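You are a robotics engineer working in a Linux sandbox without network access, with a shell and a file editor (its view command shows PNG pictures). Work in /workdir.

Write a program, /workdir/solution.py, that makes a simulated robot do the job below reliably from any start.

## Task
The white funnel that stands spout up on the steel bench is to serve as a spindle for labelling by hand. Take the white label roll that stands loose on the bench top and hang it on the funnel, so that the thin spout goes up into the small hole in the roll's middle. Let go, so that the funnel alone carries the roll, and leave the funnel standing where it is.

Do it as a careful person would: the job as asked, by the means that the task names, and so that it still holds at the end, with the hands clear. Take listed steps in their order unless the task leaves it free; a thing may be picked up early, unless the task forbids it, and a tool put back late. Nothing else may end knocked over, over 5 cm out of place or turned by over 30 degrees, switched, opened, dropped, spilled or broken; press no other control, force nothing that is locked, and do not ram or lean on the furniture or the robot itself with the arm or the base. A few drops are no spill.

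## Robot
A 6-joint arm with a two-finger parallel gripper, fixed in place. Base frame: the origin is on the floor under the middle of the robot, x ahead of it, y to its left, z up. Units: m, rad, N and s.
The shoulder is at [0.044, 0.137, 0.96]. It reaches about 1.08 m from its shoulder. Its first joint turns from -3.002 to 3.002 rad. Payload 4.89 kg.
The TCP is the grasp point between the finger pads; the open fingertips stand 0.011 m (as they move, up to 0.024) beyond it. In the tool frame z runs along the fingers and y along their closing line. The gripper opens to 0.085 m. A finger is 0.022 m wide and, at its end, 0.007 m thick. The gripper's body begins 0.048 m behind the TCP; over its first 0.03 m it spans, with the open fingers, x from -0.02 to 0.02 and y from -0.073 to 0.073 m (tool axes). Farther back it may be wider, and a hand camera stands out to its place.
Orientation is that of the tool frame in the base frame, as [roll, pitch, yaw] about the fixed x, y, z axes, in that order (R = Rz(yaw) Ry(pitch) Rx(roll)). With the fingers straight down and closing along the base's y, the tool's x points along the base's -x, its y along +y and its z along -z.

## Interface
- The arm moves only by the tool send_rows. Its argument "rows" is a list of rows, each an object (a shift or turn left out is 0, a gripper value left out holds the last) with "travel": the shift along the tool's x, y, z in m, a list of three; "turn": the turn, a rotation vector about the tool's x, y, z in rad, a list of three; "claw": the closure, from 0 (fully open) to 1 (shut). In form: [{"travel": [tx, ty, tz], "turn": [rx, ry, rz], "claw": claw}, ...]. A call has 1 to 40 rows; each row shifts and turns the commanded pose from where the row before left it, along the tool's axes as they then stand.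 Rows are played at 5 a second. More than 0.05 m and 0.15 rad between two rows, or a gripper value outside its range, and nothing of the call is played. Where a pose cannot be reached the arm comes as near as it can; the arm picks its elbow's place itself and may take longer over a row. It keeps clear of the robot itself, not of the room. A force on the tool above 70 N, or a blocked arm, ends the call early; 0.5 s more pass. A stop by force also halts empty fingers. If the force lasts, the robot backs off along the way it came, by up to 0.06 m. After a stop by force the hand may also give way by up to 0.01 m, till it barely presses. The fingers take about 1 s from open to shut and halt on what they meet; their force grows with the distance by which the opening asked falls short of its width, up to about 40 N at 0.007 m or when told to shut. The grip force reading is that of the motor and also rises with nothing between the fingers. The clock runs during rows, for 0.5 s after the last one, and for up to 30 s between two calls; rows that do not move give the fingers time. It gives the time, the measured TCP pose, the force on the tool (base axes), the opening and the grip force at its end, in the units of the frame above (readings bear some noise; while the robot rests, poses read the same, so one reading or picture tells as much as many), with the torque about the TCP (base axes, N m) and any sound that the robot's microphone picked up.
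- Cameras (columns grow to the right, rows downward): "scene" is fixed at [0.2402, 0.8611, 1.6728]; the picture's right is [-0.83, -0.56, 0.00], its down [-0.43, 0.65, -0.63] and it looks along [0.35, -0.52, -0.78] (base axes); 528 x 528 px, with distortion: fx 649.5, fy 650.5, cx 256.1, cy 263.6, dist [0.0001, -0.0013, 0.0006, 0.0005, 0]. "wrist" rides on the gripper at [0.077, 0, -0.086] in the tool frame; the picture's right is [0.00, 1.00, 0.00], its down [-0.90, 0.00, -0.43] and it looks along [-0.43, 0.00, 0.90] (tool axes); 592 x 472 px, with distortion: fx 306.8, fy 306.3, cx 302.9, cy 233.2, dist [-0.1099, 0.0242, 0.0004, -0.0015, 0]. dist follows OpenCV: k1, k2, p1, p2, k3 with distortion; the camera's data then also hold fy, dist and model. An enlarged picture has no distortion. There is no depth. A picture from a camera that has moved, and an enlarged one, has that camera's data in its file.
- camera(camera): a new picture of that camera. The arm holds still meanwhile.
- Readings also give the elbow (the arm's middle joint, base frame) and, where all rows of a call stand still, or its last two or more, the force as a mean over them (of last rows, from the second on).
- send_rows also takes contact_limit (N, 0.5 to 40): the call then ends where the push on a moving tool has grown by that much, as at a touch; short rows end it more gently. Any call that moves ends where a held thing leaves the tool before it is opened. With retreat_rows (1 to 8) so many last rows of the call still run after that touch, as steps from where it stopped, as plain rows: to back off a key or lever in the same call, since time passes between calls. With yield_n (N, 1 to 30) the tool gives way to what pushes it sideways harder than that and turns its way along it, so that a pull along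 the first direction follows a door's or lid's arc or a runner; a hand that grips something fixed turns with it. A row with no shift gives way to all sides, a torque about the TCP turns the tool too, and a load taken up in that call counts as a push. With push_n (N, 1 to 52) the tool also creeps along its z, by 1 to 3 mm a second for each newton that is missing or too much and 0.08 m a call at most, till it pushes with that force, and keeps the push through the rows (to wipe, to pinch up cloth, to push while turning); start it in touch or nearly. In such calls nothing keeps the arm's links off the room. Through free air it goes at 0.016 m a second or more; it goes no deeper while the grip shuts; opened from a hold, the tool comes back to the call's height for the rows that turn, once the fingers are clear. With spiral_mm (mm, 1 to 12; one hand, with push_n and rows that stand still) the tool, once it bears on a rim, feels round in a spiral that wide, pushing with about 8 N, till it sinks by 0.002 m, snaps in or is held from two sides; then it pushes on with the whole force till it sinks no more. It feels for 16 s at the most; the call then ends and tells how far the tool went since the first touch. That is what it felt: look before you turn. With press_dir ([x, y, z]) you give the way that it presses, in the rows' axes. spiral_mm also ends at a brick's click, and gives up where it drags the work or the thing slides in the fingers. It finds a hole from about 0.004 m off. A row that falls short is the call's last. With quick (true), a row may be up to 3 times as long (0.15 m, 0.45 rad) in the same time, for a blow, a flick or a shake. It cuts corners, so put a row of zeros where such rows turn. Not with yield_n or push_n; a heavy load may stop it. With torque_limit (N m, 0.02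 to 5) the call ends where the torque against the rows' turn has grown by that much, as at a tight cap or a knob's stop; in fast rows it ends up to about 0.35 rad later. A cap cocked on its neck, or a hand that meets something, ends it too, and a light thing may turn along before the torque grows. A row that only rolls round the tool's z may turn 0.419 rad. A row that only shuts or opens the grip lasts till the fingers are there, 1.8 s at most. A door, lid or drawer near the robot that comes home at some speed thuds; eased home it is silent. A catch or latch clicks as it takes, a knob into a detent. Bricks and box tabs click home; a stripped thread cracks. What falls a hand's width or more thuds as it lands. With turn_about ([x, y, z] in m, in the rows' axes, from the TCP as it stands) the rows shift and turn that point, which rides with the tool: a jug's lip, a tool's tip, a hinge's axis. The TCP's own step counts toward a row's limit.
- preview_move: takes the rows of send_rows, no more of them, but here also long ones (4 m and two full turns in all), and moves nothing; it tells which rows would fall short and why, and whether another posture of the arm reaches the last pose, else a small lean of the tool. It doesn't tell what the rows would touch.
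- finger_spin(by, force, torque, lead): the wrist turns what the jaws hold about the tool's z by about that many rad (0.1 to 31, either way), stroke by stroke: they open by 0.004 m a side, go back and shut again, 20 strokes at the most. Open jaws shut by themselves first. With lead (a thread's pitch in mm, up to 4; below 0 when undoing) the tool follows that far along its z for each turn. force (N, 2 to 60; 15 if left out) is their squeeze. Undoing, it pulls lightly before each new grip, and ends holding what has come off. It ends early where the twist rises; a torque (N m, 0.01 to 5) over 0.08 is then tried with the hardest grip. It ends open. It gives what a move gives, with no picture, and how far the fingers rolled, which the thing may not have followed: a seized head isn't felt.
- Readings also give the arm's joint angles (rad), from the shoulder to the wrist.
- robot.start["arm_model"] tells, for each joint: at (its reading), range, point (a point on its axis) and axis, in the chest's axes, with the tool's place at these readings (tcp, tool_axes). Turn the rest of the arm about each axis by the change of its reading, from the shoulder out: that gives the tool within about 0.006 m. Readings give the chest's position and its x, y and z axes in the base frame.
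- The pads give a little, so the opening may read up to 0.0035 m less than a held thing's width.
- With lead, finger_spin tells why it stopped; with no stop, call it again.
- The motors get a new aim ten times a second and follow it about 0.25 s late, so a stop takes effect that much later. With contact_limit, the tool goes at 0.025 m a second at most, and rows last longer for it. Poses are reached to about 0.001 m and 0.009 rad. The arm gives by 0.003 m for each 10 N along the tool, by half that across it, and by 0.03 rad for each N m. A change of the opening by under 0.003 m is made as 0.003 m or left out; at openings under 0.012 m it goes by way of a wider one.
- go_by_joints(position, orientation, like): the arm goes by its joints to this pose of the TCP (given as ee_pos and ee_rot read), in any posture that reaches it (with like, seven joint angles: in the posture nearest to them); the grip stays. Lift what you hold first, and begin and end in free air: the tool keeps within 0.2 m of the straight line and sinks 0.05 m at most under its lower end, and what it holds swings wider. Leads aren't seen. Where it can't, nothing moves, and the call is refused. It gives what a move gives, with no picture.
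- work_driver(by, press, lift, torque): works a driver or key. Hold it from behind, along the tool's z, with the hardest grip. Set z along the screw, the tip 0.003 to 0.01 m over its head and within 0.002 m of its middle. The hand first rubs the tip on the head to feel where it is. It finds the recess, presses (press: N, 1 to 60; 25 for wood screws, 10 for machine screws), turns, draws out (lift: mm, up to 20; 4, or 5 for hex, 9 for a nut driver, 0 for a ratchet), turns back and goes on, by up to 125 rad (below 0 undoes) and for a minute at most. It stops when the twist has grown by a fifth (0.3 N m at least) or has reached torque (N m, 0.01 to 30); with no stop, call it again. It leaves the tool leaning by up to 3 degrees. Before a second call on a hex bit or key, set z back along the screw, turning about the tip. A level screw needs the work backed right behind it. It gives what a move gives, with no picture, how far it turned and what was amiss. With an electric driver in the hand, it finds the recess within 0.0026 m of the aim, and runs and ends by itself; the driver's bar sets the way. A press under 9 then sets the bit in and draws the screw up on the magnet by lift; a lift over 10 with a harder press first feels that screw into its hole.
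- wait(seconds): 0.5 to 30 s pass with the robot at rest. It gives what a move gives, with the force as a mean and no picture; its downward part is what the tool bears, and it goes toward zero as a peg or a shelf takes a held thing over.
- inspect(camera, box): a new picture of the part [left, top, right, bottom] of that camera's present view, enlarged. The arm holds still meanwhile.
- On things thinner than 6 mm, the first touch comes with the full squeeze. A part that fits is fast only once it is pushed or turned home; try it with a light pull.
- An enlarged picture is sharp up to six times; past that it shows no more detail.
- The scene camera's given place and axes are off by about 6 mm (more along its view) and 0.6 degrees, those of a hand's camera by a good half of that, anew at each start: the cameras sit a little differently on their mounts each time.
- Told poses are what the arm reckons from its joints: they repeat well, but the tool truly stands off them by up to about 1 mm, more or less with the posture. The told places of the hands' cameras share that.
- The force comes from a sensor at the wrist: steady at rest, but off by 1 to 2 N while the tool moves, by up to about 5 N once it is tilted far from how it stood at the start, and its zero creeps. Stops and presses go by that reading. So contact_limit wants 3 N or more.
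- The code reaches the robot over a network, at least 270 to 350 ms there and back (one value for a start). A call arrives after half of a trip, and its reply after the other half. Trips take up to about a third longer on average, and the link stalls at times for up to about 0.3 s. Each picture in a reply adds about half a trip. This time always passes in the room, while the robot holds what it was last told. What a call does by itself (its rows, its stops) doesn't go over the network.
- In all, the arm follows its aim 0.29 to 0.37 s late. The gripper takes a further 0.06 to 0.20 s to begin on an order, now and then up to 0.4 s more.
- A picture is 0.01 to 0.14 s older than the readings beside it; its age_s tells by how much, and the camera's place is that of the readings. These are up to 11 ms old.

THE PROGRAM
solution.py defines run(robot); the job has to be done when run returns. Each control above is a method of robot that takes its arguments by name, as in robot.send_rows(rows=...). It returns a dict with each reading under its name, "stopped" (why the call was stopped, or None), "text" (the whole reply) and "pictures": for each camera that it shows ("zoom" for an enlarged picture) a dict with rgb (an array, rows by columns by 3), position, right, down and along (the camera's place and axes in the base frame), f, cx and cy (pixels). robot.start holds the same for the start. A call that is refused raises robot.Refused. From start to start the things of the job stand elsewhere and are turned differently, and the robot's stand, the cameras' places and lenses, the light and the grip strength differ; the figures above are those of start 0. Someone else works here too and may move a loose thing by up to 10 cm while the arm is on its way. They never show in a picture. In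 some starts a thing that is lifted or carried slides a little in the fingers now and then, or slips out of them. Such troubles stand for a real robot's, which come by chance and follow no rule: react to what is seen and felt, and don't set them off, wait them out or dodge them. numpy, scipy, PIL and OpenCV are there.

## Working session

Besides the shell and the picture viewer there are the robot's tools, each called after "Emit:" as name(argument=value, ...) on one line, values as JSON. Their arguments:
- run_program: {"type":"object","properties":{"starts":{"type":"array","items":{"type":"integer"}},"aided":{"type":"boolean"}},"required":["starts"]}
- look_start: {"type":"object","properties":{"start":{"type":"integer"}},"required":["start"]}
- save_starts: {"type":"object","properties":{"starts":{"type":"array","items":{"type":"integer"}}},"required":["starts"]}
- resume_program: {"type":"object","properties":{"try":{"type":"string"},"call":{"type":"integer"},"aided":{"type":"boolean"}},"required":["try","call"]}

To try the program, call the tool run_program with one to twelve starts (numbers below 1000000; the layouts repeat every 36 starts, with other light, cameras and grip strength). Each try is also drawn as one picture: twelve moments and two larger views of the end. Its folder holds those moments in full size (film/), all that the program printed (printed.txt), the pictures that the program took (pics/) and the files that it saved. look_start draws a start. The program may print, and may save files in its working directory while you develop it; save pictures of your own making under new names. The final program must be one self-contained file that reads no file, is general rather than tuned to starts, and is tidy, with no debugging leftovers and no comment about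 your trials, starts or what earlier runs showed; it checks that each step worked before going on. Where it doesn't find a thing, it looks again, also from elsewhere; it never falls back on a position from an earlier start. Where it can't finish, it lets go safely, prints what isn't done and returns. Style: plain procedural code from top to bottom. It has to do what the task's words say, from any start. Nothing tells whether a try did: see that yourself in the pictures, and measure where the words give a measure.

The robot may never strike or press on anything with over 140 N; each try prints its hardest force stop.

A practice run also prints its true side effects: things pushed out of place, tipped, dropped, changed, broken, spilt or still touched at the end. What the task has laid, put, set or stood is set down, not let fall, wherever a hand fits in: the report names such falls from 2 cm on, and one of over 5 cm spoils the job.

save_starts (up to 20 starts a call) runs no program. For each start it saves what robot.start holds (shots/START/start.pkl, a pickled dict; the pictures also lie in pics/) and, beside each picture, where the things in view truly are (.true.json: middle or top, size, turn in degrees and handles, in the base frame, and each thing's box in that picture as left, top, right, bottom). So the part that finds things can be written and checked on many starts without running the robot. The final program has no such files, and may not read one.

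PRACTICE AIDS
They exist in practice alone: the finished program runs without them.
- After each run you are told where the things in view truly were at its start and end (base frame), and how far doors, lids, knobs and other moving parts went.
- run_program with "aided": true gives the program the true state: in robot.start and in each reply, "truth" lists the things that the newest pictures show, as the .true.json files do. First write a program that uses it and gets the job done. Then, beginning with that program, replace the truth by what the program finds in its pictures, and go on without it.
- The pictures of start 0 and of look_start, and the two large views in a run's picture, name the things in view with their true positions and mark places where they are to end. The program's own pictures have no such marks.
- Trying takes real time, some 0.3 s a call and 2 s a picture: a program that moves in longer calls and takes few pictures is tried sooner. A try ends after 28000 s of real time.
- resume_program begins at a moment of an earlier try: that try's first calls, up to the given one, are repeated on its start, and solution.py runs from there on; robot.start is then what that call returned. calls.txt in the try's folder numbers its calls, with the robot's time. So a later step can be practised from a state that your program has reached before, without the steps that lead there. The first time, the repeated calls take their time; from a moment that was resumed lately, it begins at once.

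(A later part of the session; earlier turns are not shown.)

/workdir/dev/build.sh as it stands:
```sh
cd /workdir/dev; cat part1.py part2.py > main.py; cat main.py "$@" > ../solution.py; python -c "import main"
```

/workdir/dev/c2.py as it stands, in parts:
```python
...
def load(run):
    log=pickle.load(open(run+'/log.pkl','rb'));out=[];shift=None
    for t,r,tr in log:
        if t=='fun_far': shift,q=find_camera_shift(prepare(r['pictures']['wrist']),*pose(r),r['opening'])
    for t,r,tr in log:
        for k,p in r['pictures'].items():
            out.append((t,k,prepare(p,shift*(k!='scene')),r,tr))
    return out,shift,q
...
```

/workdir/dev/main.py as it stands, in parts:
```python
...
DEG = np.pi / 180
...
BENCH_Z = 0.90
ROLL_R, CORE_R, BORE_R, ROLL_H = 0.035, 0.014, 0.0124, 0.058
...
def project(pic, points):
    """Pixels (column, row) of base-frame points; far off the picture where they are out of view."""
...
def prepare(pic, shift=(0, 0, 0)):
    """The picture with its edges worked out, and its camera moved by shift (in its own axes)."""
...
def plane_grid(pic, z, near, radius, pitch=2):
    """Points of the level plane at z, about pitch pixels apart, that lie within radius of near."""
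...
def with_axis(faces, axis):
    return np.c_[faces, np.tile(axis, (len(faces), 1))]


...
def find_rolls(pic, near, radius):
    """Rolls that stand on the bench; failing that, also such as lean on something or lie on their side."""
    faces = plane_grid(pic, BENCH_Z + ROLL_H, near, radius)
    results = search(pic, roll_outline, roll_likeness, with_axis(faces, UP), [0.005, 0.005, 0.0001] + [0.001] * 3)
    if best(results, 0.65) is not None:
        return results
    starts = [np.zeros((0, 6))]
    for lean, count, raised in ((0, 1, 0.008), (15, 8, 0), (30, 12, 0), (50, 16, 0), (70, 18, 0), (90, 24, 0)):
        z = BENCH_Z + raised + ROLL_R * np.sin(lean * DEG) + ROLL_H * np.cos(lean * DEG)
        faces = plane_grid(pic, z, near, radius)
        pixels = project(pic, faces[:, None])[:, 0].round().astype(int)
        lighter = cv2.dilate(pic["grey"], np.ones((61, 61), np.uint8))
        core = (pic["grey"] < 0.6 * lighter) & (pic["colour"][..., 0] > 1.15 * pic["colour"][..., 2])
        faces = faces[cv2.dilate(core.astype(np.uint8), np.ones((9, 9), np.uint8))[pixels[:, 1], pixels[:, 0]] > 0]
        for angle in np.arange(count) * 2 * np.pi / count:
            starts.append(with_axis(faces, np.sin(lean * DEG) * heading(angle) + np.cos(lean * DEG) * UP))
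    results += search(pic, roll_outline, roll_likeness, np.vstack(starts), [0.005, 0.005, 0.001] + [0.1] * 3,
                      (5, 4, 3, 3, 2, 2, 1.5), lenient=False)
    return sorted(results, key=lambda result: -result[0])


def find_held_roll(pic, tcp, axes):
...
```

Emit:
run_program(starts=[0,5,13,15,16,19], aided=true)

```text
start 0: the program ran to its end; ended at 138 s after 66 calls; force stops 0; side effects: none; picture: runs/022_start0/film.png
truly, at the start (base frame, m): label roll middle [0.517, 0.67, 0.929], turned -68.0 degrees; funnel middle [0.643, 0.46, 0.962], turned 66.0 degrees
truly, at the end (base frame, m): label roll middle [0.638, 0.451, 0.997], turned 101.0 degrees; funnel middle [0.64, 0.459, 0.962], turned 94.0 degrees
truly, parts that move: thermometer key slides from 0 (shut) to 2 (open) mm: -0 at the start, -0 to -0 on the way, -0 at the end; print key slides from 0 (shut) to 2 (open) mm: -0 at the start, -0 to -0 on the way, -0 at the end; top bench drawer unit drawer slides from 0 (shut) to 635 (open) mm: 0 at the start, 0 to 0 on the way, 0 at the end; feed key slides from 0 (shut) to 2 (open) mm: -0 at the start, -0 to -0 on the way, -0 at the end; printer switch turns from -24 (shut) to 24 (open) degrees: -24 at the start, -24 to -24 on the way, -24 at the end; shop scale tare button slides from 0 (shut) to 2 (open) mm: -0 at the start, -0 to -0 on the way, -0 at the end; second bench drawer unit drawer slides from 0 (shut) to 635 (open) mm: 0 at the start, 0 to 0 on the way, 0 at the end
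The roll slipped out of the hand; looking for it again.
The funnel was knocked aside; sliding it back.
Done: the roll hangs on the funnel's spout and the hand is clear.

start 5: the program ran to its end; ended at 136 s after 70 calls; force stops 0; side effects: none; picture: runs/022_start5/film.png
truly, at the start (base frame, m): label roll middle [0.053, 0.759, 0.929], turned -125.0 degrees; funnel middle [0.504, 0.754, 0.962], turned 4.0 degrees
truly, at the end (base frame, m): label roll middle [0.495, 0.753, 0.997], turned -163.0 degrees; funnel middle [0.505, 0.758, 0.962], turned 21.0 degrees; probe thermometer middle [0.27, 0.912, 0.909], turned 0.0 degrees; thermometer key middle [0.18, 0.912, 0.919], slid to -0.0 (shut 0.0, open 0.002); empty pint tub middle [0.49, 1.0, 0.937], turned 0.0 degrees
truly, parts that move: thermometer key slides from 0 (shut) to 2 (open) mm: -0 at the start, -0 to -0 on the way, -0 at the end; printer switch turns from -24 (shut) to 24 (open) degrees: -24 at the start, -24 to -24 on the way, -24 at the end; top bench drawer unit drawer slides from 0 (shut) to 635 (open) mm: 0 at the start, 0 to 0 on the way, 0 at the end; second bench drawer unit drawer slides from 0 (shut) to 635 (open) mm: 0 at the start, 0 to 0 on the way, 0 at the end; print key slides from 0 (shut) to 2 (open) mm: -0 at the start, -0 to -0 on the way, -0 at the end; feed key slides from 0 (shut) to 2 (open) mm: -0 at the start, -0 to -0 on the way, -0 at the end
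The roll slipped out of the hand; looking for it again.
The roll is not in the hand; looking for it again.
The roll slipped out of the hand; looking for it again.
The funnel was knocked aside; sliding it back.
Done: the roll hangs on the funnel's spout and the hand is clear.

start 13: the program ran to its end; ended at 94 s after 48 calls; force stops 0; side effects: funnel was pushed out of place; picture: runs/022_start13/film.png
truly, at the start (base frame, m): label roll middle [0.589, 0.63, 0.929], turned -166.0 degrees; funnel middle [0.74, 0.363, 0.962], turned 47.0 degrees
truly, at the end (base frame, m): label roll middle [0.735, 0.357, 0.997], turned -117.0 degrees; funnel middle [0.738, 0.366, 0.962], turned 78.0 degrees; thermometer key middle [0.819, 0.494, 0.919], slid to -0.0 (shut 0.0, open 0.002); probe thermometer middle [0.882, 0.43, 0.909], turned -45.0 degrees
truly, parts that move: thermometer key slides from 0 (shut) to 2 (open) mm: -0 at the start, -0 to -0 on the way, -0 at the end; print key slides from 0 (shut) to 2 (open) mm: -0 at the start, -0 to -0 on the way, -0 at the end; feed key slides from 0 (shut) to 2 (open) mm: -0 at the start, -0 to -0 on the way, -0 at the end; printer switch turns from -24 (shut) to 24 (open) degrees: -24 at the start, -24 to -24 on the way, -24 at the end; shop scale tare button slides from 0 (shut) to 2 (open) mm: -0 at the start, -0 to -0 on the way, -0 at the end; top bench drawer unit drawer slides from 0 (shut) to 635 (open) mm: 0 at the start, 0 to 0 on the way, 0 at the end; second bench drawer unit drawer slides from 0 (shut) to 635 (open) mm: 0 at the start, 0 to 0 on the way, 0 at the end
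The roll slipped out of the hand; looking for it again.
The funnel was knocked aside; sliding it back.
Done: the roll hangs on the funnel's spout and the hand is clear.

start 15: the program ran to its end; ended at 99 s after 42 calls; force stops 0; side effects: none; picture: runs/022_start15/film.png
truly, at the start (base frame, m): label roll middle [0.059, 0.84, 0.929], turned 26.0 degrees; funnel middle [0.323, 0.823, 0.962], turned -8.0 degrees
truly, at the end (base frame, m): label roll middle [0.313, 0.825, 0.997], turned 40.0 degrees; funnel middle [0.323, 0.824, 0.962], turned -8.0 degrees; thermometer key middle [0.227, 1.03, 0.919], slid to -0.0 (shut 0.0, open 0.002); probe thermometer middle [0.317, 1.03, 0.909], turned 0.0 degrees
truly, parts that move: thermometer key slides from 0 (shut) to 2 (open) mm: -0 at the start, -0 to -0 on the way, -0 at the end; print key slides from 0 (shut) to 2 (open) mm: -0 at the start, -0 to -0 on the way, -0 at the end; printer switch turns from -24 (shut) to 24 (open) degrees: -24 at the start, -24 to -24 on the way, -24 at the end; feed key slides from 0 (shut) to 2 (open) mm: -0 at the start, -0 to -0 on the way, -0 at the end; top bench drawer unit drawer slides from 0 (shut) to 635 (open) mm: 0 at the start, 0 to 0 on the way, 0 at the end; second bench drawer unit drawer slides from 0 (shut) to 635 (open) mm: 0 at the start, 0 to 0 on the way, 0 at the end; shop scale tare button slides from 0 (shut) to 2 (open) mm: -0 at the start, -0 to -0 on the way, -0 at the end
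The roll slipped out of the hand; looking for it again.
Done: the roll hangs on the funnel's spout and the hand is clear.

start 16: the program ran to its end; ended at 88 s after 44 calls; force stops 0; side effects: none; picture: runs/022_start16/film.png
truly, at the start (base frame, m): label roll middle [0.0, 0.854, 0.929], turned -92.0 degrees; funnel middle [0.422, 0.835, 0.962], turned -104.0 degrees
truly, at the end (base frame, m): label roll middle [0.426, 0.849, 0.997], turned -118.0 degrees; funnel middle [0.424, 0.84, 0.962], turned -111.0 degrees; probe thermometer middle [0.308, 1.03, 0.909], turned 0.0 degrees; thermometer key middle [0.218, 1.03, 0.919], slid to -0.0 (shut 0.0, open 0.002); empty pint tub middle [0.49, 1.05, 0.937], turned 0.0 degrees
truly, parts that move: thermometer key slides from 0 (shut) to 2 (open) mm: -0 at the start, -0 to -0 on the way, -0 at the end; print key slides from 0 (shut) to 2 (open) mm: -0 at the start, -0 to -0 on the way, -0 at the end; feed key slides from 0 (shut) to 2 (open) mm: -0 at the start, -0 to -0 on the way, -0 at the end; printer switch turns from -24 (shut) to 24 (open) degrees: -24 at the start, -24 to -24 on the way, -24 at the end; top bench drawer unit drawer slides from 0 (shut) to 635 (open) mm: 0 at the start, 0 to 0 on the way, 0 at the end; second bench drawer unit drawer slides from 0 (shut) to 635 (open) mm: 0 at the start, 0 to 0 on the way, 0 at the end
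The roll slipped out of the hand; looking for it again.
The funnel was knocked aside; sliding it back.
Done: the roll hangs on the funnel's spout and the hand is clear.

start 19: the program ran to its end; ended at 95 s after 49 calls; force stops 0; side effects: none; picture: runs/022_start19/film.png
truly, at the start (base frame, m): label roll middle [0.538, 0.691, 0.929], turned -27.0 degrees; funnel middle [0.934, 0.303, 0.962], turned -152.0 degrees
truly, at the end (base frame, m): label roll middle [0.944, 0.309, 0.997], turned -65.0 degrees; funnel middle [0.936, 0.303, 0.962], turned -146.0 degrees; probe thermometer middle [0.925, 0.472, 0.909], turned -45.0 degrees; thermometer key middle [0.861, 0.536, 0.919], slid to -0.0 (shut 0.0, open 0.002); empty pint tub middle [1.124, 0.361, 0.937], turned -45.0 degrees; printer switch middle [0.983, 0.601, 0.918], turned to -24.0 degrees (shut -24.0, open 24.0); feed key middle [0.993, 0.632, 0.954], slid to -0.0 (shut 0.0, open 0.002)
truly, parts that move: thermometer key slides from 0 (shut) to 2 (open) mm: -0 at the start, -0 to -0 on the way, -0 at the end; printer switch turns from -24 (shut) to 24 (open) degrees: -24 at the start, -24 to -24 on the way, -24 at the end; microwave power dial turns from 0 (shut) to 180 (open) degrees: 180 at the start, 180 to 180 on the way, 180 at the end; shop scale tare button slides from 0 (shut) to 2 (open) mm: -0 at the start, -0 to -0 on the way, -0 at the end; microwave timer dial turns from 0 (shut) to 300 (open) degrees: 0 at the start, 0 to 0 on the way, 0 at the end; print key slides from 0 (shut) to 2 (open) mm: -0 at the start, -0 to -0 on the way, -0 at the end; top bench drawer unit drawer slides from 0 (shut) to 635 (open) mm: 0 at the start, 0 to 0 on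 the way, 0 at the end; feed key slides from 0 (shut) to 2 (open) mm: -0 at the start, -0 to -0 on the way, -0 at the end
The roll slipped out of the hand; looking for it again.
The funnel was knocked aside; sliding it back.
Done: the roll hangs on the funnel's spout and the hand is clear.
```

View /workdir/runs/022_start13/film.png

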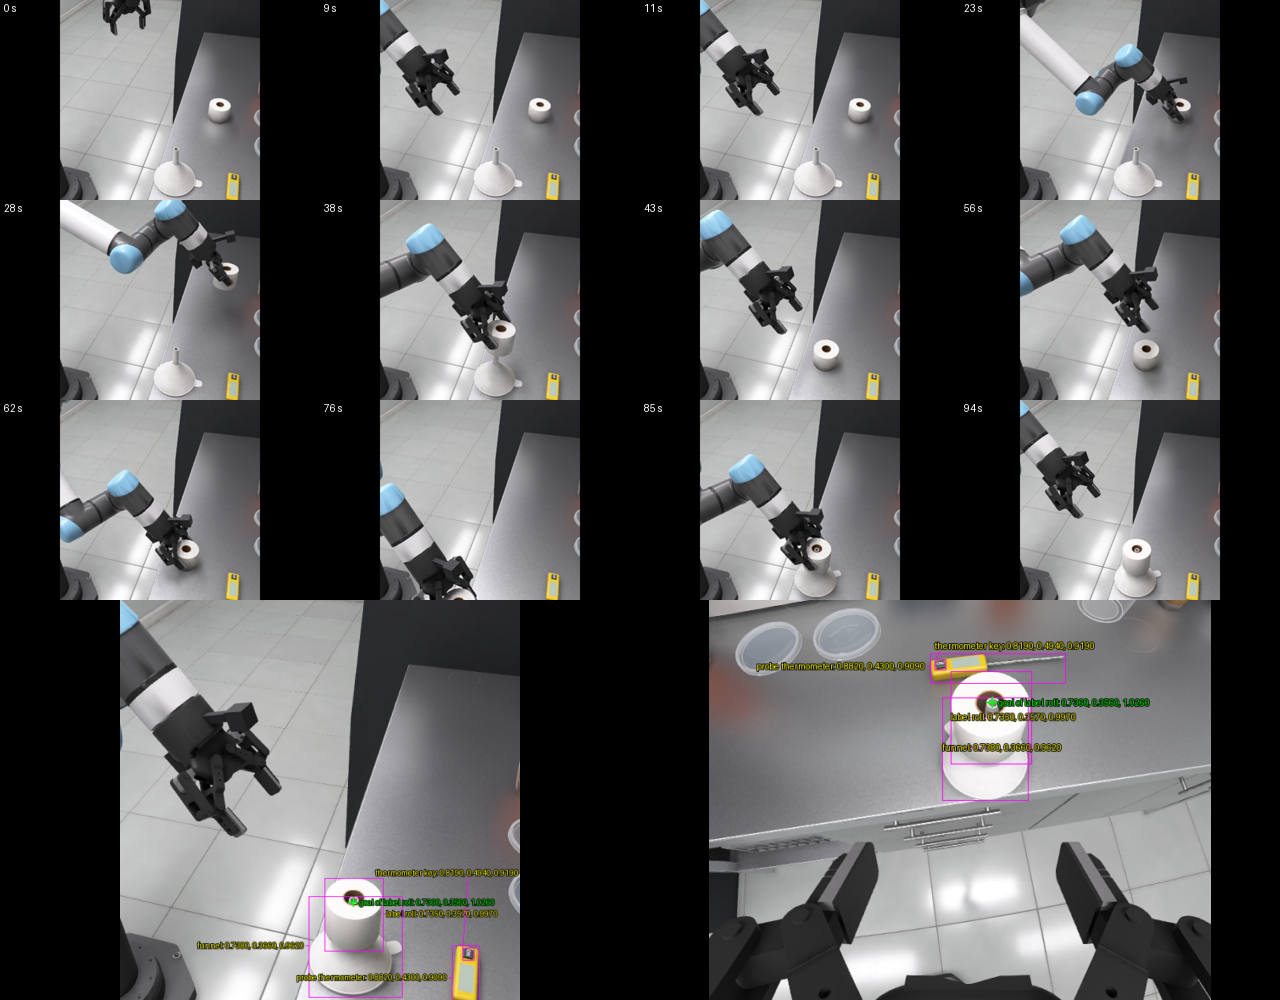

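```bash
cd /workdir/runs/022_start13; cut -c1-220 lines.txt | tail -45
```

```text
   best ()[]
   hangs_on_funnel -> False
45.3 send_rows2 [0.6021, 0.286, 1.1096] F[-0.7, 1.3, 1.2] o0.0848 g0.1 None [('l', [0.698, 0.416, 0.929], 180), ('f', [0.822, 0.217, 0.962], 0)]
pic8 {'camera': 'wrist'} [('l', [0.698, 0.416, 0.929], 180), ('f', [0.822, 0.217, 0.962], 0)]
   best ((0.722, [0.8197, 0.2076]))[0.69, 0.28]
48.9 send_rows5 [0.675, 0.1681, 1.1097] F[-1.6, 1.4, 1.2] o0.0848 g0.0 None [('l', [0.698, 0.416, 0.929], 180), ('f', [0.822, 0.217, 0.962], 0)]
pic9 {'camera': 'wrist'} [('l', [0.698, 0.416, 0.929], 180), ('f', [0.822, 0.217, 0.962], 0)]
   best ((0.737, [0.8194, 0.2082]))[0.33, 0.21]
52.8 send_rows6 [0.5959, 0.2942, 1.1093] F[-0.8, 0.2, 1.3] o0.0848 g0.1 None [('l', [0.698, 0.416, 0.929], 180), ('f', [0.822, 0.217, 0.962], 0)]
pic10 {'camera': 'wrist'} [('l', [0.698, 0.416, 0.929], 180), ('f', [0.822, 0.217, 0.962], 0)]
   best ((0.938, [0.6979, 0.4152, 0.958, -0.0, -0.0, 1.0]))[0.39, 0.33]
   best ((0.938, [0.6979, 0.4152, 0.958, -0.0, -0.0, 1.0]))[0.39, 0.33]
   plan_grasp -> ([0.6979, 0.4152, 0.936], 0.140, 0.733)
55.7 send_rows6 [0.6975, 0.4161, 1.0803] F[-0.6, 0.6, 0.6] o0.0848 g0.1 None [('l', [0.698, 0.416, 0.929], 180), ('f', [0.822, 0.217, 0.962], 0)]
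57.4 send_rows3 [0.6988, 0.4148, 0.9965] F[-1.0, 0.8, 0.8] o0.0848 g0.1 None [('l', [0.698, 0.416, 0.929], 180), ('f', [0.822, 0.217, 0.962], 0)]
pic11 {'camera': 'wrist'} [('l', [0.698, 0.416, 0.929], 180), ('f', [0.822, 0.217, 0.962], 0)]
   best ((0.945, [0.6981, 0.4155, 0.958, -0.0002, -0.0006, 1.0]))[0.2, 0.16]
   best ((0.945, [0.6981, 0.4155, 0.958, -0.0002, -0.0006, 1.0]))[0.2, 0.16]
61.5 send_rows5 [0.6984, 0.4151, 0.9361] F[-1.6, 0.6, 0.6] o0.0848 g0.0 None [('l', [0.698, 0.416, 0.929], 180), ('f', [0.822, 0.217, 0.962], 0)]
63.8 send_rows1 [0.6984, 0.4152, 0.9362] F[-0.6, 0.7, 1.3] o0.0703 g35.1 None [('l', [0.698, 0.415, 0.929], 180), ('f', [0.822, 0.217, 0.962], 0)]
66.5 send_rows8 [0.6981, 0.416, 1.0799] F[-0.5, 1.2, -0.9] o0.0703 g35.4 None [('l', [0.698, 0.416, 1.073], 180), ('f', [0.822, 0.217, 0.962], 0)]
   pick_up -> True
68.3 send_rows4 [0.7448, 0.3377, 1.0792] F[-0.1, 0.4, -0.7] o0.0703 g35.1 None [('l', [0.745, 0.338, 1.072], 179), ('f', [0.822, 0.217, 0.962], 0)]
pic12 {'camera': 'wrist'} [('l', [0.745, 0.338, 1.072], 179), ('f', [0.822, 0.217, 0.962], 0)]
   best ((0.925, [0.7452, 0.3374, 1.101, 0.0071, -0.0078, 0.9914]))[0.92, 0.92]
71.5 send_rows8 [0.8189, 0.2075, 1.0763] F[-1.1, 1.3, -0.5] o0.0703 g35.3 None [('l', [0.819, 0.208, 1.069], 180), ('f', [0.822, 0.217, 0.962], 0)]
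pic13 {'camera': 'wrist'} [('l', [0.819, 0.208, 1.069], 180), ('f', [0.822, 0.217, 0.962], 0)]
   best ((0.934, [0.819, 0.2075, 1.0981, -0.0005, -0.0013, 0.9992]))[0.93, 0.93]
   best ((0.650, [0.8187, 0.2081]))[0.55, 0.51]
   line_up -> (True, [0.8187, 0.2081])
76.5 send_rows7 [0.819, 0.2079, 1.0047] F[-0.9, 0.8, 1.4] o0.0703 g34.8 stopped in row 7: the force on the tool changed by [('l', [0.819, 0.208, 0.997], 180), ('f', [0.823, 0.217, 0.962], 0)]
pic14 {'camera': 'wrist'} [('l', [0.819, 0.208, 0.997], 180), ('f', [0.823, 0.217, 0.962], 0)]
   best ((0.903, [0.8192, 0.2079, 1.0262, -0.0012, -0.0015, 0.9996]))[0.9, 0.9]
   best ((0.989, [0.8191, 0.208]))[0.67, 0.66]
   lower_onto_spout -> True
85.3 send_rows16 [0.7344, 0.3568, 1.0071] F[-0.7, 0.4, -0.5] o0.0703 g35.1 None [('l', [0.734, 0.357, 1.0], 180), ('f', [0.738, 0.366, 0.963], 1)]
86.6 send_rows1 [0.7347, 0.3568, 1.0064] F[-0.4, 0.6, 1.6] o0.0703 g34.9 stopped in row 1: the force on the tool changed by [('l', [0.735, 0.357, 0.999], 180), ('f', [0.738, 0.366, 0.962], 0)]
88.3 send_rows1 [0.7347, 0.3568, 1.0064] F[-1.1, 0.3, 1.0] o0.0851 g0.1 None [('l', [0.735, 0.357, 0.997], 178), ('f', [0.738, 0.366, 0.962], 0)]
90.4 send_rows5 [0.7236, 0.3484, 1.0711] F[-1.4, 0.3, 0.7] o0.0851 g0.0 None [('l', [0.735, 0.357, 0.997], 178), ('f', [0.738, 0.366, 0.962], 0)]
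91.6 send_rows1 [0.7235, 0.3484, 1.0899] F[-0.4, 0.7, 0.7] o0.0851 g0.1 None [('l', [0.735, 0.357, 0.997], 178), ('f', [0.738, 0.366, 0.962], 0)]
93.6 send_rows5 [0.6016, 0.2866, 1.1092] F[-1.1, 0.9, 0.2] o0.0851 g0.1 None [('l', [0.735, 0.357, 0.997], 178), ('f', [0.738, 0.366, 0.962], 0)]
pic15 {'camera': 'wrist'} [('l', [0.735, 0.357, 0.997], 178), ('f', [0.738, 0.366, 0.962], 0)]
   best ((0.936, [0.7313, 0.3558, 1.0291, -0.0466, 0.006, 0.9978]))[0.94, 0.94]
   best ((0.885, [0.7361, 0.3555]))[0.75, 0.72]
   hangs_on_funnel -> True
```

```bash
cd /workdir/dev && sh build.sh wrap.py && tail -3 ../solution.py
```

```text
    try: _run(_R(robot))
    finally:
        open('lines.txt', 'w').write('\n'.join(_L) + '\n'); _pk.dump(_P, open('pics.pkl', 'wb'))
```

Emit:
run_program(starts=[22], aided=true)

```text
start 22: the program ran to its end; ended at 62 s after 30 calls; force stops 0; side effects: none; picture: runs/023_start22/film.png
truly, at the start (base frame, m): label roll middle [0.554, 0.696, 0.929], turned 16.0 degrees; funnel middle [1.007, 0.224, 0.962], turned -26.0 degrees
truly, at the end (base frame, m): label roll middle [0.998, 0.229, 0.997], turned -24.0 degrees; funnel middle [1.007, 0.224, 0.962], turned -26.0 degrees; empty pint tub middle [1.159, 0.396, 0.937], turned -45.0 degrees; used tasting cup middle [1.262, 0.294, 0.935], turned -45.0 degrees; probe thermometer middle [1.019, 0.567, 0.909], turned -45.0 degrees
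truly, parts that move: thermometer key slides from 0 (shut) to 2 (open) mm: -0 at the start, -0 to -0 on the way, -0 at the end; printer switch turns from -24 (shut) to 24 (open) degrees: -24 at the start, -24 to -24 on the way, -24 at the end; shop scale tare button slides from 0 (shut) to 2 (open) mm: -0 at the start, -0 to -0 on the way, -0 at the end; print key slides from 0 (shut) to 2 (open) mm: -0 at the start, -0 to -0 on the way, -0 at the end; top bench drawer unit drawer slides from 0 (shut) to 635 (open) mm: 0 at the start, 0 to 0 on the way, 0 at the end; feed key slides from 0 (shut) to 2 (open) mm: -0 at the start, -0 to -0 on the way, -0 at the end
Done: the roll hangs on the funnel's spout and the hand is clear.
```

```bash
cd /workdir/dev && python - <<'EOF'
s = open('part1.py').read()
old = s[s.index("    starts = [np.zeros((0, 6))]\n"):s.index("        for angle in np.arange(count) * 2 * np.pi / count:\n            starts.append(with_axis(faces, np.sin")]
new = '''    lighter = cv2.dilate(pic["grey"], np.ones((61, 61), np.uint8))
    brown = (pic["grey"] < 0.6 * lighter) & (pic["colour"][..., 0] > 1.15 * pic["colour"][..., 2])
    near_brown = cv2.dilate(brown.astype(np.uint8), np.ones((9, 9), np.uint8)) > 0
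    starts = []
    for lean, count, raised in ((0, 1, 0.008), (15, 8, 0), (30, 12, 0), (50, 16, 0), (70, 18, 0), (90, 24, 0)):
        z = BENCH_Z + raised + ROLL_R * np.sin(lean * DEG) + ROLL_H * np.cos(lean * DEG)
        faces = plane_grid(pic, z, near, radius)
        rows, columns = np.clip(project(pic, faces)[:, ::-1].round().astype(int), 0, np.array(brown.shape) - 1).T
        faces = faces[near_brown[rows, columns]]
'''
s = s.replace(old, new)
open('part1.py', 'w').write(s)
EOF
sh build.sh && python - <<'EOF'
import sys, pickle, numpy as np, time
sys.path.insert(0, '/workdir/dev')
import main as m
P = pickle.load(open('/workdir/runs/022_start5/pics.pkl', 'rb'))
for i, (cam, pic, last, tr) in enumerate(P):
    p = m.prepare(pic)
    t = time.time()
    r = m.find_rolls(p, np.array(pic['position']), 1.2)
    e = m.find_rolls(p, np.array([5., 5, 0]), 0.06)
    print(i, cam, [(round(s, 2), v.round(3).tolist()) for s, v in r[:1]], e, [x for x in tr if x[0] == 'l'], round(time.time() - t, 1))
EOF
python -m pyflakes /workdir/solution.py 2>&1 | head; awk 'length > 120' /workdir/solution.py | wc -l
for c in $(grep -oE "\b[A-Z][A-Z_]+\b" /workdir/solution.py | sort -u); do n=$(grep -cw $c /workdir/solution.py); [ $n -lt 2 ] && echo $c $n; done
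for f in $(grep -oP "^def \K\w+" /workdir/solution.py); do n=$(grep -cw $f /workdir/solution.py); [ $n -lt 2 ] && echo $f $n; done
```

```text
0 scene [(0.9, [0.044, 0.756, 0.958, 0.0, 0.0, 1.0])] [] [('l', [0.053, 0.759, 0.929], 0)] 0.3
1 wrist [(0.27, [0.599, 0.954, 0.964, -0.22, -0.736, 0.64])] [] [('l', [0.053, 0.759, 0.929], 0)] 1.1
2 scene [(0.9, [0.044, 0.756, 0.958, 0.0, 0.0, 1.0])] [] [('l', [0.053, 0.759, 0.929], 0)] 0.3
3 wrist [(0.94, [0.054, 0.755, 0.958, -0.0, -0.0, 1.0])] [] [('l', [0.053, 0.759, 0.929], 0)] 0.4
4 wrist [(0.92, [0.054, 0.758, 0.958, 0.0, -0.0, 1.0])] [] [('l', [0.053, 0.759, 0.929], 0)] 0.4
5 wrist [(0.93, [0.223, 0.751, 0.958, 0.0, -0.0, 1.0])] [] [('l', [0.219, 0.755, 0.929], 0)] 0.4
6 wrist [(0.95, [0.221, 0.751, 0.958, 0.0, -0.0, 1.0])] [] [('l', [0.219, 0.755, 0.929], 0)] 0.4
7 wrist [(0.89, [0.22, 0.754, 0.958, -0.0, -0.0, 1.0])] [] [('l', [0.219, 0.755, 0.929], 0)] 0.4
8 wrist [(0.94, [0.223, 0.752, 0.958, 0.0, -0.0, 1.0])] [] [('l', [0.219, 0.755, 0.929], 0)] 0.3
9 wrist [(0.94, [0.219, 0.751, 0.958, -0.0, -0.0, 1.0])] [] [('l', [0.219, 0.755, 0.929], 0)] 0.4
10 wrist [(0.91, [0.22, 0.754, 0.958, 0.0, -0.0, 1.0])] [] [('l', [0.219, 0.755, 0.929], 0)] 0.4
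11 wrist [(0.32, [0.361, 0.734, 0.968, 0.252, -0.429, 0.868])] [] [('l', [0.346, 0.755, 1.072], 0)] 2.4
12 wrist [(0.95, [0.407, 0.752, 0.958, 0.0, 0.0, 1.0])] [] [('l', [0.406, 0.756, 0.929], 0)] 0.4
13 wrist [(0.96, [0.408, 0.752, 0.958, 0.0, -0.0, 1.0])] [] [('l', [0.406, 0.756, 0.929], 0)] 0.4
14 wrist [(0.95, [0.406, 0.752, 0.958, -0.0, -0.0, 1.0])] [] [('l', [0.406, 0.756, 0.929], 0)] 0.4
15 wrist [(0.89, [0.407, 0.754, 0.958, 0.0, -0.0, 1.0])] [] [('l', [0.406, 0.756, 0.929], 0)] 0.4
16 wrist [(0.37, [0.457, 0.77, 0.958, -0.0, -0.0, 1.0])] [] [('l', [0.457, 0.753, 1.073], 0)] 2.3
17 wrist [(0.35, [0.613, 0.756, 0.965, 0.081, 0.318, 0.939])] [] [('l', [0.606, 0.74, 1.068], 0)] 2.1
18 wrist [(0.35, [0.645, 0.976, 0.935, 0.083, -0.994, -0.009])] [] [('l', [0.605, 0.738, 0.997], 2)] 1.6
19 wrist [(0.67, [0.524, 0.79, 0.958, -0.0, 0.0, 1.0])] [] [('l', [0.495, 0.753, 0.997], 2)] 0.4
python3.13: No module named pyflakes
0
INTER_LINEAR 1
```

Emit:
run_program(starts=[1000,1001,1002,1003,1004,1005,1006,1007,1008,1009,1010,1011])

```text
start 1000: the program ran to its end; ended at 46 s after 24 calls; force stops 0; side effects: none; picture: runs/024_start1000/film.png
truly, at the start (base frame, m): label roll middle [0.124, 0.818, 0.929], turned 50.0 degrees; funnel middle [0.37, 0.822, 0.962], turned 125.0 degrees
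truly, at the end (base frame, m): label roll middle [0.377, 0.814, 0.997], turned 33.0 degrees; funnel middle [0.371, 0.822, 0.962], turned 125.0 degrees; probe thermometer middle [0.27, 0.944, 0.909], turned 0.0 degrees; thermometer key middle [0.18, 0.944, 0.919], slid to -0.0 (shut 0.0, open 0.002); empty pint tub middle [0.49, 1.0, 0.937], turned 0.0 degrees
truly, parts that move: thermometer key slides from 0 (shut) to 2 (open) mm: -0 at the start, -0 to -0 on the way, -0 at the end; print key slides from 0 (shut) to 2 (open) mm: -0 at the start, -0 to -0 on the way, -0 at the end; printer switch turns from -24 (shut) to 24 (open) degrees: -24 at the start, -24 to -24 on the way, -24 at the end; feed key slides from 0 (shut) to 2 (open) mm: -0 at the start, -0 to -0 on the way, -0 at the end; shop scale tare button slides from 0 (shut) to 2 (open) mm: -0 at the start, -0 to -0 on the way, -0 at the end
Done: the roll hangs on the funnel's spout and the hand is clear.

start 1001: the program ran to its end; ended at 43 s after 24 calls; force stops 0; side effects: none; picture: runs/024_start1001/film.png
truly, at the start (base frame, m): label roll middle [0.126, 0.826, 0.929], turned 46.0 degrees; funnel middle [0.295, 0.842, 0.962], turned -14.0 degrees
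truly, at the end (base frame, m): label roll middle [0.285, 0.844, 0.997], turned 35.0 degrees; funnel middle [0.295, 0.842, 0.962], turned -14.0 degrees; thermometer key middle [0.23, 1.02, 0.919], slid to -0.0 (shut 0.0, open 0.002); probe thermometer middle [0.32, 1.02, 0.909], turned 0.0 degrees; tub lid middle [0.08, 0.995, 0.904], turned 0.0 degrees; printer switch middle [0.27, 1.07, 0.918], turned to -24.0 degrees (shut -24.0, open 24.0); feed key middle [0.255, 1.099, 0.954], slid to -0.0 (shut 0.0, open 0.002); print key middle [0.185, 1.099, 0.954], slid to -0.0 (shut 0.0, open 0.002)
truly, parts that move: thermometer key slides from 0 (shut) to 2 (open) mm: -0 at the start, -0 to -0 on the way, -0 at the end; printer switch turns from -24 (shut) to 24 (open) degrees: -24 at the start, -24 to -24 on the way, -24 at the end; feed key slides from 0 (shut) to 2 (open) mm: -0 at the start, -0 to -0 on the way, -0 at the end; print key slides from 0 (shut) to 2 (open) mm: -0 at the start, -0 to -0 on the way, -0 at the end; top bench drawer unit drawer slides from 0 (shut) to 635 (open) mm: 0 at the start, 0 to 0 on the way, 0 at the end; shop scale tare button slides from 0 (shut) to 2 (open) mm: -0 at the start, -0 to -0 on the way, -0 at the end; second bench drawer unit drawer slides from 0 (shut) to 635 (open) mm: 0 at the start, 0 to 0 on the way, 0 at the end; printer cover turns from 0 (shut) to 100 (open) degrees: -0 at the start, -0 to -0 on the way, -0 at the end
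Done: the roll hangs on the funnel's spout and the hand is clear.

start 1002: the program ran to its end; ended at 46 s after 23 calls; force stops 0; side effects: none; picture: runs/024_start1002/film.png
truly, at the start (base frame, m): label roll middle [0.494, 0.581, 0.929], turned 38.0 degrees; funnel middle [0.693, 0.466, 0.962], turned -153.0 degrees
truly, at the end (base frame, m): label roll middle [0.702, 0.471, 0.997], turned 21.0 degrees; funnel middle [0.693, 0.466, 0.962], turned -153.0 degrees; thermometer key middle [0.787, 0.603, 0.919], slid to -0.0 (shut 0.0, open 0.002); probe thermometer middle [0.851, 0.54, 0.909], turned -45.0 degrees; tub lid middle [0.725, 0.753, 0.904], turned -45.0 degrees
truly, parts that move: thermometer key slides from 0 (shut) to 2 (open) mm: -0 at the start, -0 to -0 on the way, -0 at the end; top bench drawer unit drawer slides from 0 (shut) to 635 (open) mm: 0 at the start, 0 to 0 on the way, 0 at the end; printer switch turns from -24 (shut) to 24 (open) degrees: -24 at the start, -24 to -24 on the way, -24 at the end; print key slides from 0 (shut) to 2 (open) mm: -0 at the start, -0 to -0 on the way, -0 at the end; feed key slides from 0 (shut) to 2 (open) mm: -0 at the start, -0 to -0 on the way, -0 at the end; shop scale tare button slides from 0 (shut) to 2 (open) mm: -0 at the start, -0 to -0 on the way, -0 at the end
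Done: the roll hangs on the funnel's spout and the hand is clear.

start 1003: the program ran to its end; ended at 45 s after 24 calls; force stops 0; side effects: none; picture: runs/024_start1003/film.png
truly, at the start (base frame, m): label roll middle [0.053, 0.905, 0.929], turned 143.0 degrees; funnel middle [0.227, 0.818, 0.962], turned -116.0 degrees
truly, at the end (base frame, m): label roll middle [0.231, 0.827, 0.997], turned 131.0 degrees; funnel middle [0.227, 0.818, 0.962], turned -116.0 degrees; thermometer key middle [0.13, 0.955, 0.919], slid to -0.0 (shut 0.0, open 0.002); probe thermometer middle [0.22, 0.955, 0.909], turned 0.0 degrees
truly, parts that move: thermometer key slides from 0 (shut) to 2 (open) mm: -0 at the start, -0 to -0 on the way, -0 at the end; printer switch turns from -24 (shut) to 24 (open) degrees: -24 at the start, -24 to -24 on the way, -24 at the end; print key slides from 0 (shut) to 2 (open) mm: -0 at the start, -0 to -0 on the way, -0 at the end; feed key slides from 0 (shut) to 2 (open) mm: -0 at the start, -0 to -0 on the way, -0 at the end; shop scale tare button slides from 0 (shut) to 2 (open) mm: -0 at the start, -0 to -0 on the way, -0 at the end
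Done: the roll hangs on the funnel's spout and the hand is clear.

start 1004: the program ran to its end; ended at 55 s after 25 calls; force stops 0; side effects: none; picture: runs/024_start1004/film.png
truly, at the start (base frame, m): label roll middle [0.491, 0.675, 0.929], turned -83.0 degrees; funnel middle [0.963, 0.248, 0.962], turned 11.0 degrees
truly, at the end (base frame, m): label roll middle [0.953, 0.246, 0.997], turned -125.0 degrees; funnel middle [0.962, 0.248, 0.962], turned 11.0 degrees; probe thermometer middle [0.896, 0.514, 0.909], turned -45.0 degrees; thermometer key middle [0.832, 0.578, 0.919], slid to -0.0 (shut 0.0, open 0.002); empty pint tub middle [1.124, 0.431, 0.937], turned -45.0 degrees
truly, parts that move: thermometer key slides from 0 (shut) to 2 (open) mm: -0 at the start, -0 to -0 on the way, -0 at the end; microwave power dial turns from 0 (shut) to 180 (open) degrees: 180 at the start, 180 to 180 on the way, 180 at the end; microwave timer dial turns from 0 (shut) to 300 (open) degrees: 0 at the start, 0 to 0 on the way, 0 at the end; top bench drawer unit drawer slides from 0 (shut) to 635 (open) mm: 0 at the start, 0 to 0 on the way, 0 at the end; printer switch turns from -24 (shut) to 24 (open) degrees: -24 at the start, -24 to -24 on the way, -24 at the end; feed key slides from 0 (shut) to 2 (open) mm: -0 at the start, -0 to -0 on the way, -0 at the end; print key slides from 0 (shut) to 2 (open) mm: -0 at the start, -0 to -0 on the way, -0 at the end
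Done: the roll hangs on the funnel's spout and the hand is clear.

start 1005: the program ran to its end; ended at 53 s after 24 calls; force stops 0; side effects: none; picture: runs/024_start1005/film.png
truly, at the start (base frame, m): label roll middle [0.449, 0.666, 0.929], turned 18.0 degrees; funnel middle [0.857, 0.289, 0.962], turned 106.0 degrees
truly, at the end (base frame, m): label roll middle [0.861, 0.28, 0.997], turned -23.0 degrees; funnel middle [0.858, 0.289, 0.962], turned 106.0 degrees; empty pint tub middle [1.053, 0.361, 0.937], turned -45.0 degrees; probe thermometer middle [0.855, 0.531, 0.909], turned -45.0 degrees; thermometer key middle [0.792, 0.594, 0.919], slid to -0.0 (shut 0.0, open 0.002)
truly, parts that move: thermometer key slides from 0 (shut) to 2 (open) mm: -0 at the start, -0 to -0 on the way, -0 at the end; printer switch turns from -24 (shut) to 24 (open) degrees: -24 at the start, -24 to -24 on the way, -24 at the end; shop scale tare button slides from 0 (shut) to 2 (open) mm: -0 at the start, -0 to -0 on the way, -0 at the end; print key slides from 0 (shut) to 2 (open) mm: -0 at the start, -0 to -0 on the way, -0 at the end; top bench drawer unit drawer slides from 0 (shut) to 635 (open) mm: 0 at the start, 0 to 0 on the way, 0 at the end; feed key slides from 0 (shut) to 2 (open) mm: -0 at the start, -0 to -0 on the way, -0 at the end
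Done: the roll hangs on the funnel's spout and the hand is clear.

start 1006: the program ran to its end; ended at 104 s after 45 calls; force stops 0; side effects: none; picture: runs/024_start1006/film.png
truly, at the start (base frame, m): label roll middle [0.595, 0.725, 0.929], turned -137.0 degrees; funnel middle [0.739, 0.5, 0.962], turned -136.0 degrees
truly, at the end (base frame, m): label roll middle [0.746, 0.507, 0.997], turned -110.0 degrees; funnel middle [0.739, 0.5, 0.962], turned -136.0 degrees; tub lid middle [0.76, 0.718, 0.904], turned -45.0 degrees; thermometer key middle [0.888, 0.634, 0.919], slid to -0.0 (shut 0.0, open 0.002); probe thermometer middle [0.952, 0.57, 0.909], turned -45.0 degrees; printer switch middle [0.948, 0.637, 0.918], turned to -24.0 degrees (shut -24.0, open 24.0); print key middle [0.908, 0.717, 0.954], slid to -0.0 (shut 0.0, open 0.002); feed key middle [0.957, 0.668, 0.954], slid to -0.0 (shut 0.0, open 0.002)
truly, parts that move: thermometer key slides from 0 (shut) to 2 (open) mm: -0 at the start, -0 to -0 on the way, -0 at the end; printer switch turns from -24 (shut) to 24 (open) degrees: -24 at the start, -24 to -24 on the way, -24 at the end; print key slides from 0 (shut) to 2 (open) mm: -0 at the start, -0 to -0 on the way, -0 at the end; shop scale tare button slides from 0 (shut) to 2 (open) mm: -0 at the start, -0 to -0 on the way, -0 at the end; microwave power dial turns from 0 (shut) to 180 (open) degrees: 180 at the start, 180 to 180 on the way, 180 at the end; microwave timer dial turns from 0 (shut) to 300 (open) degrees: 0 at the start, 0 to 0 on the way, 0 at the end; feed key slides from 0 (shut) to 2 (open) mm: -0 at the start, -0 to -0 on the way, -0 at the end; top bench drawer unit drawer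 slides from 0 (shut) to 635 (open) mm: 0 at the start, 0 to 0 on the way, 0 at the end
The roll slipped out of the hand; looking for it again.
Done: the roll hangs on the funnel's spout and the hand is clear.

start 1007: the program ran to its end; ended at 48 s after 23 calls; force stops 0; side effects: none; picture: runs/024_start1007/film.png
truly, at the start (base frame, m): label roll middle [0.486, 0.742, 0.929], turned 134.0 degrees; funnel middle [0.648, 0.449, 0.962], turned 148.0 degrees
truly, at the end (base frame, m): label roll middle [0.657, 0.444, 0.997], turned 110.0 degrees; funnel middle [0.648, 0.45, 0.962], turned 148.0 degrees; thermometer key middle [0.812, 0.645, 0.919], slid to -0.0 (shut 0.0, open 0.002); probe thermometer middle [0.875, 0.581, 0.909], turned -45.0 degrees
truly, parts that move: thermometer key slides from 0 (shut) to 2 (open) mm: -0 at the start, -0 to -0 on the way, -0 at the end; microwave power dial turns from 0 (shut) to 180 (open) degrees: 180 at the start, 180 to 180 on the way, 180 at the end; microwave timer dial turns from 0 (shut) to 300 (open) degrees: 0 at the start, 0 to 0 on the way, 0 at the end; shop scale tare button slides from 0 (shut) to 2 (open) mm: -0 at the start, -0 to -0 on the way, -0 at the end; top bench drawer unit drawer slides from 0 (shut) to 635 (open) mm: 0 at the start, 0 to 0 on the way, 0 at the end; print key slides from 0 (shut) to 2 (open) mm: -0 at the start, -0 to -0 on the way, -0 at the end; printer switch turns from -24 (shut) to 24 (open) degrees: -24 at the start, -24 to -24 on the way, -24 at the end; feed key slides from 0 (shut) to 2 (open) mm: -0 at the start, -0 to -0 on the way, -0 at the end
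Done: the roll hangs on the funnel's spout and the hand is clear.

start 1008: the program ran to its end; ended at 47 s after 23 calls; force stops 0; side effects: none; picture: runs/024_start1008/film.png
truly, at the start (base frame, m): label roll middle [0.517, 0.67, 0.929], turned -68.0 degrees; funnel middle [0.642, 0.46, 0.962], turned 66.0 degrees
truly, at the end (base frame, m): label roll middle [0.638, 0.452, 0.997], turned -86.0 degrees; funnel middle [0.642, 0.46, 0.962], turned 66.0 degrees
truly, parts that move: thermometer key slides from 0 (shut) to 2 (open) mm: -0 at the start, -0 to -0 on the way, -0 at the end; print key slides from 0 (shut) to 2 (open) mm: -0 at the start, -0 to -0 on the way, -0 at the end; top bench drawer unit drawer slides from 0 (shut) to 635 (open) mm: 0 at the start, 0 to 0 on the way, 0 at the end; feed key slides from 0 (shut) to 2 (open) mm: -0 at the start, -0 to -0 on the way, -0 at the end; printer switch turns from -24 (shut) to 24 (open) degrees: -24 at the start, -24 to -24 on the way, -24 at the end; shop scale tare button slides from 0 (shut) to 2 (open) mm: -0 at the start, -0 to -0 on the way, -0 at the end
Done: the roll hangs on the funnel's spout and the hand is clear.

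start 1009: the program ran to its end; ended at 103 s after 47 calls; force stops 0; side effects: none; picture: runs/024_start1009/film.png
truly, at the start (base frame, m): label roll middle [0.54, 0.63, 0.929], turned 46.0 degrees; funnel middle [0.863, 0.315, 0.962], turned -169.0 degrees
truly, at the end (base frame, m): label roll middle [0.873, 0.317, 0.997], turned 4.0 degrees; funnel middle [0.863, 0.315, 0.962], turned -169.0 degrees; probe thermometer middle [0.873, 0.561, 0.909], turned -45.0 degrees; thermometer key middle [0.809, 0.625, 0.919], slid to -0.0 (shut 0.0, open 0.002); empty pint tub middle [1.089, 0.467, 0.937], turned -45.0 degrees
truly, parts that move: thermometer key slides from 0 (shut) to 2 (open) mm: -0 at the start, -0 to -0 on the way, -0 at the end; print key slides from 0 (shut) to 2 (open) mm: -0 at the start, -0 to -0 on the way, -0 at the end; top bench drawer unit drawer slides from 0 (shut) to 635 (open) mm: 0 at the start, 0 to 0 on the way, 0 at the end; printer switch turns from -24 (shut) to 24 (open) degrees: -24 at the start, -24 to -24 on the way, -24 at the end; feed key slides from 0 (shut) to 2 (open) mm: -0 at the start, -0 to -0 on the way, -0 at the end
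The roll is not in the hand; looking for it again.
The roll is not in the hand; looking for it again.
Done: the roll hangs on the funnel's spout and the hand is clear.

start 1010: the program ran to its end; ended at 46 s after 24 calls; force stops 0; side effects: none; picture: runs/024_start1010/film.png
truly, at the start (base frame, m): label roll middle [0.132, 0.827, 0.929], turned 76.0 degrees; funnel middle [0.378, 0.864, 0.962], turned -110.0 degrees
truly, at the end (base frame, m): label roll middle [0.381, 0.874, 0.997], turned 60.0 degrees; funnel middle [0.377, 0.864, 0.962], turned -109.0 degrees; probe thermometer middle [0.231, 1.03, 0.909], turned 0.0 degrees; empty pint tub middle [0.49, 1.05, 0.937], turned 0.0 degrees; thermometer key middle [0.141, 1.03, 0.919], slid to -0.0 (shut 0.0, open 0.002); printer switch middle [0.22, 1.12, 0.918], turned to -24.0 degrees (shut -24.0, open 24.0)
truly, parts that move: thermometer key slides from 0 (shut) to 2 (open) mm: -0 at the start, -0 to -0 on the way, -0 at the end; printer switch turns from -24 (shut) to 24 (open) degrees: -24 at the start, -24 to -24 on the way, -24 at the end; print key slides from 0 (shut) to 2 (open) mm: -0 at the start, -0 to -0 on the way, -0 at the end; feed key slides from 0 (shut) to 2 (open) mm: -0 at the start, -0 to -0 on the way, -0 at the end; top bench drawer unit drawer slides from 0 (shut) to 635 (open) mm: 0 at the start, 0 to 0 on the way, 0 at the end; second bench drawer unit drawer slides from 0 (shut) to 635 (open) mm: 0 at the start, 0 to 0 on the way, 0 at the end; shop scale tare button slides from 0 (shut) to 2 (open) mm: -0 at the start, -0 to -0 on the way, -0 at the end
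Done: the roll hangs on the funnel's spout and the hand is clear.

start 1011: the program ran to its end; ended at 51 s after 24 calls; force stops 0; side effects: none; picture: runs/024_start1011/film.png
truly, at the start (base frame, m): label roll middle [0.581, 0.669, 0.929], turned -41.0 degrees; funnel middle [0.921, 0.296, 0.962], turned 145.0 degrees
truly, at the end (base frame, m): label roll middle [0.93, 0.29, 0.997], turned -74.0 degrees; funnel middle [0.922, 0.296, 0.962], turned 145.0 degrees; empty pint tub middle [1.054, 0.431, 0.937], turned -45.0 degrees; probe thermometer middle [0.849, 0.537, 0.909], turned -45.0 degrees; thermometer key middle [0.785, 0.601, 0.919], slid to -0.0 (shut 0.0, open 0.002); used tasting cup middle [1.156, 0.329, 0.935], turned -45.0 degrees
truly, parts that move: thermometer key slides from 0 (shut) to 2 (open) mm: -0 at the start, -0 to -0 on the way, -0 at the end; shop scale tare button slides from 0 (shut) to 2 (open) mm: -0 at the start, -0 to -0 on the way, -0 at the end; print key slides from 0 (shut) to 2 (open) mm: -0 at the start, -0 to -0 on the way, -0 at the end; feed key slides from 0 (shut) to 2 (open) mm: -0 at the start, -0 to -0 on the way, -0 at the end; printer switch turns from -24 (shut) to 24 (open) degrees: -24 at the start, -24 to -24 on the way, -24 at the end
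Done: the roll hangs on the funnel's spout and the hand is clear.
```

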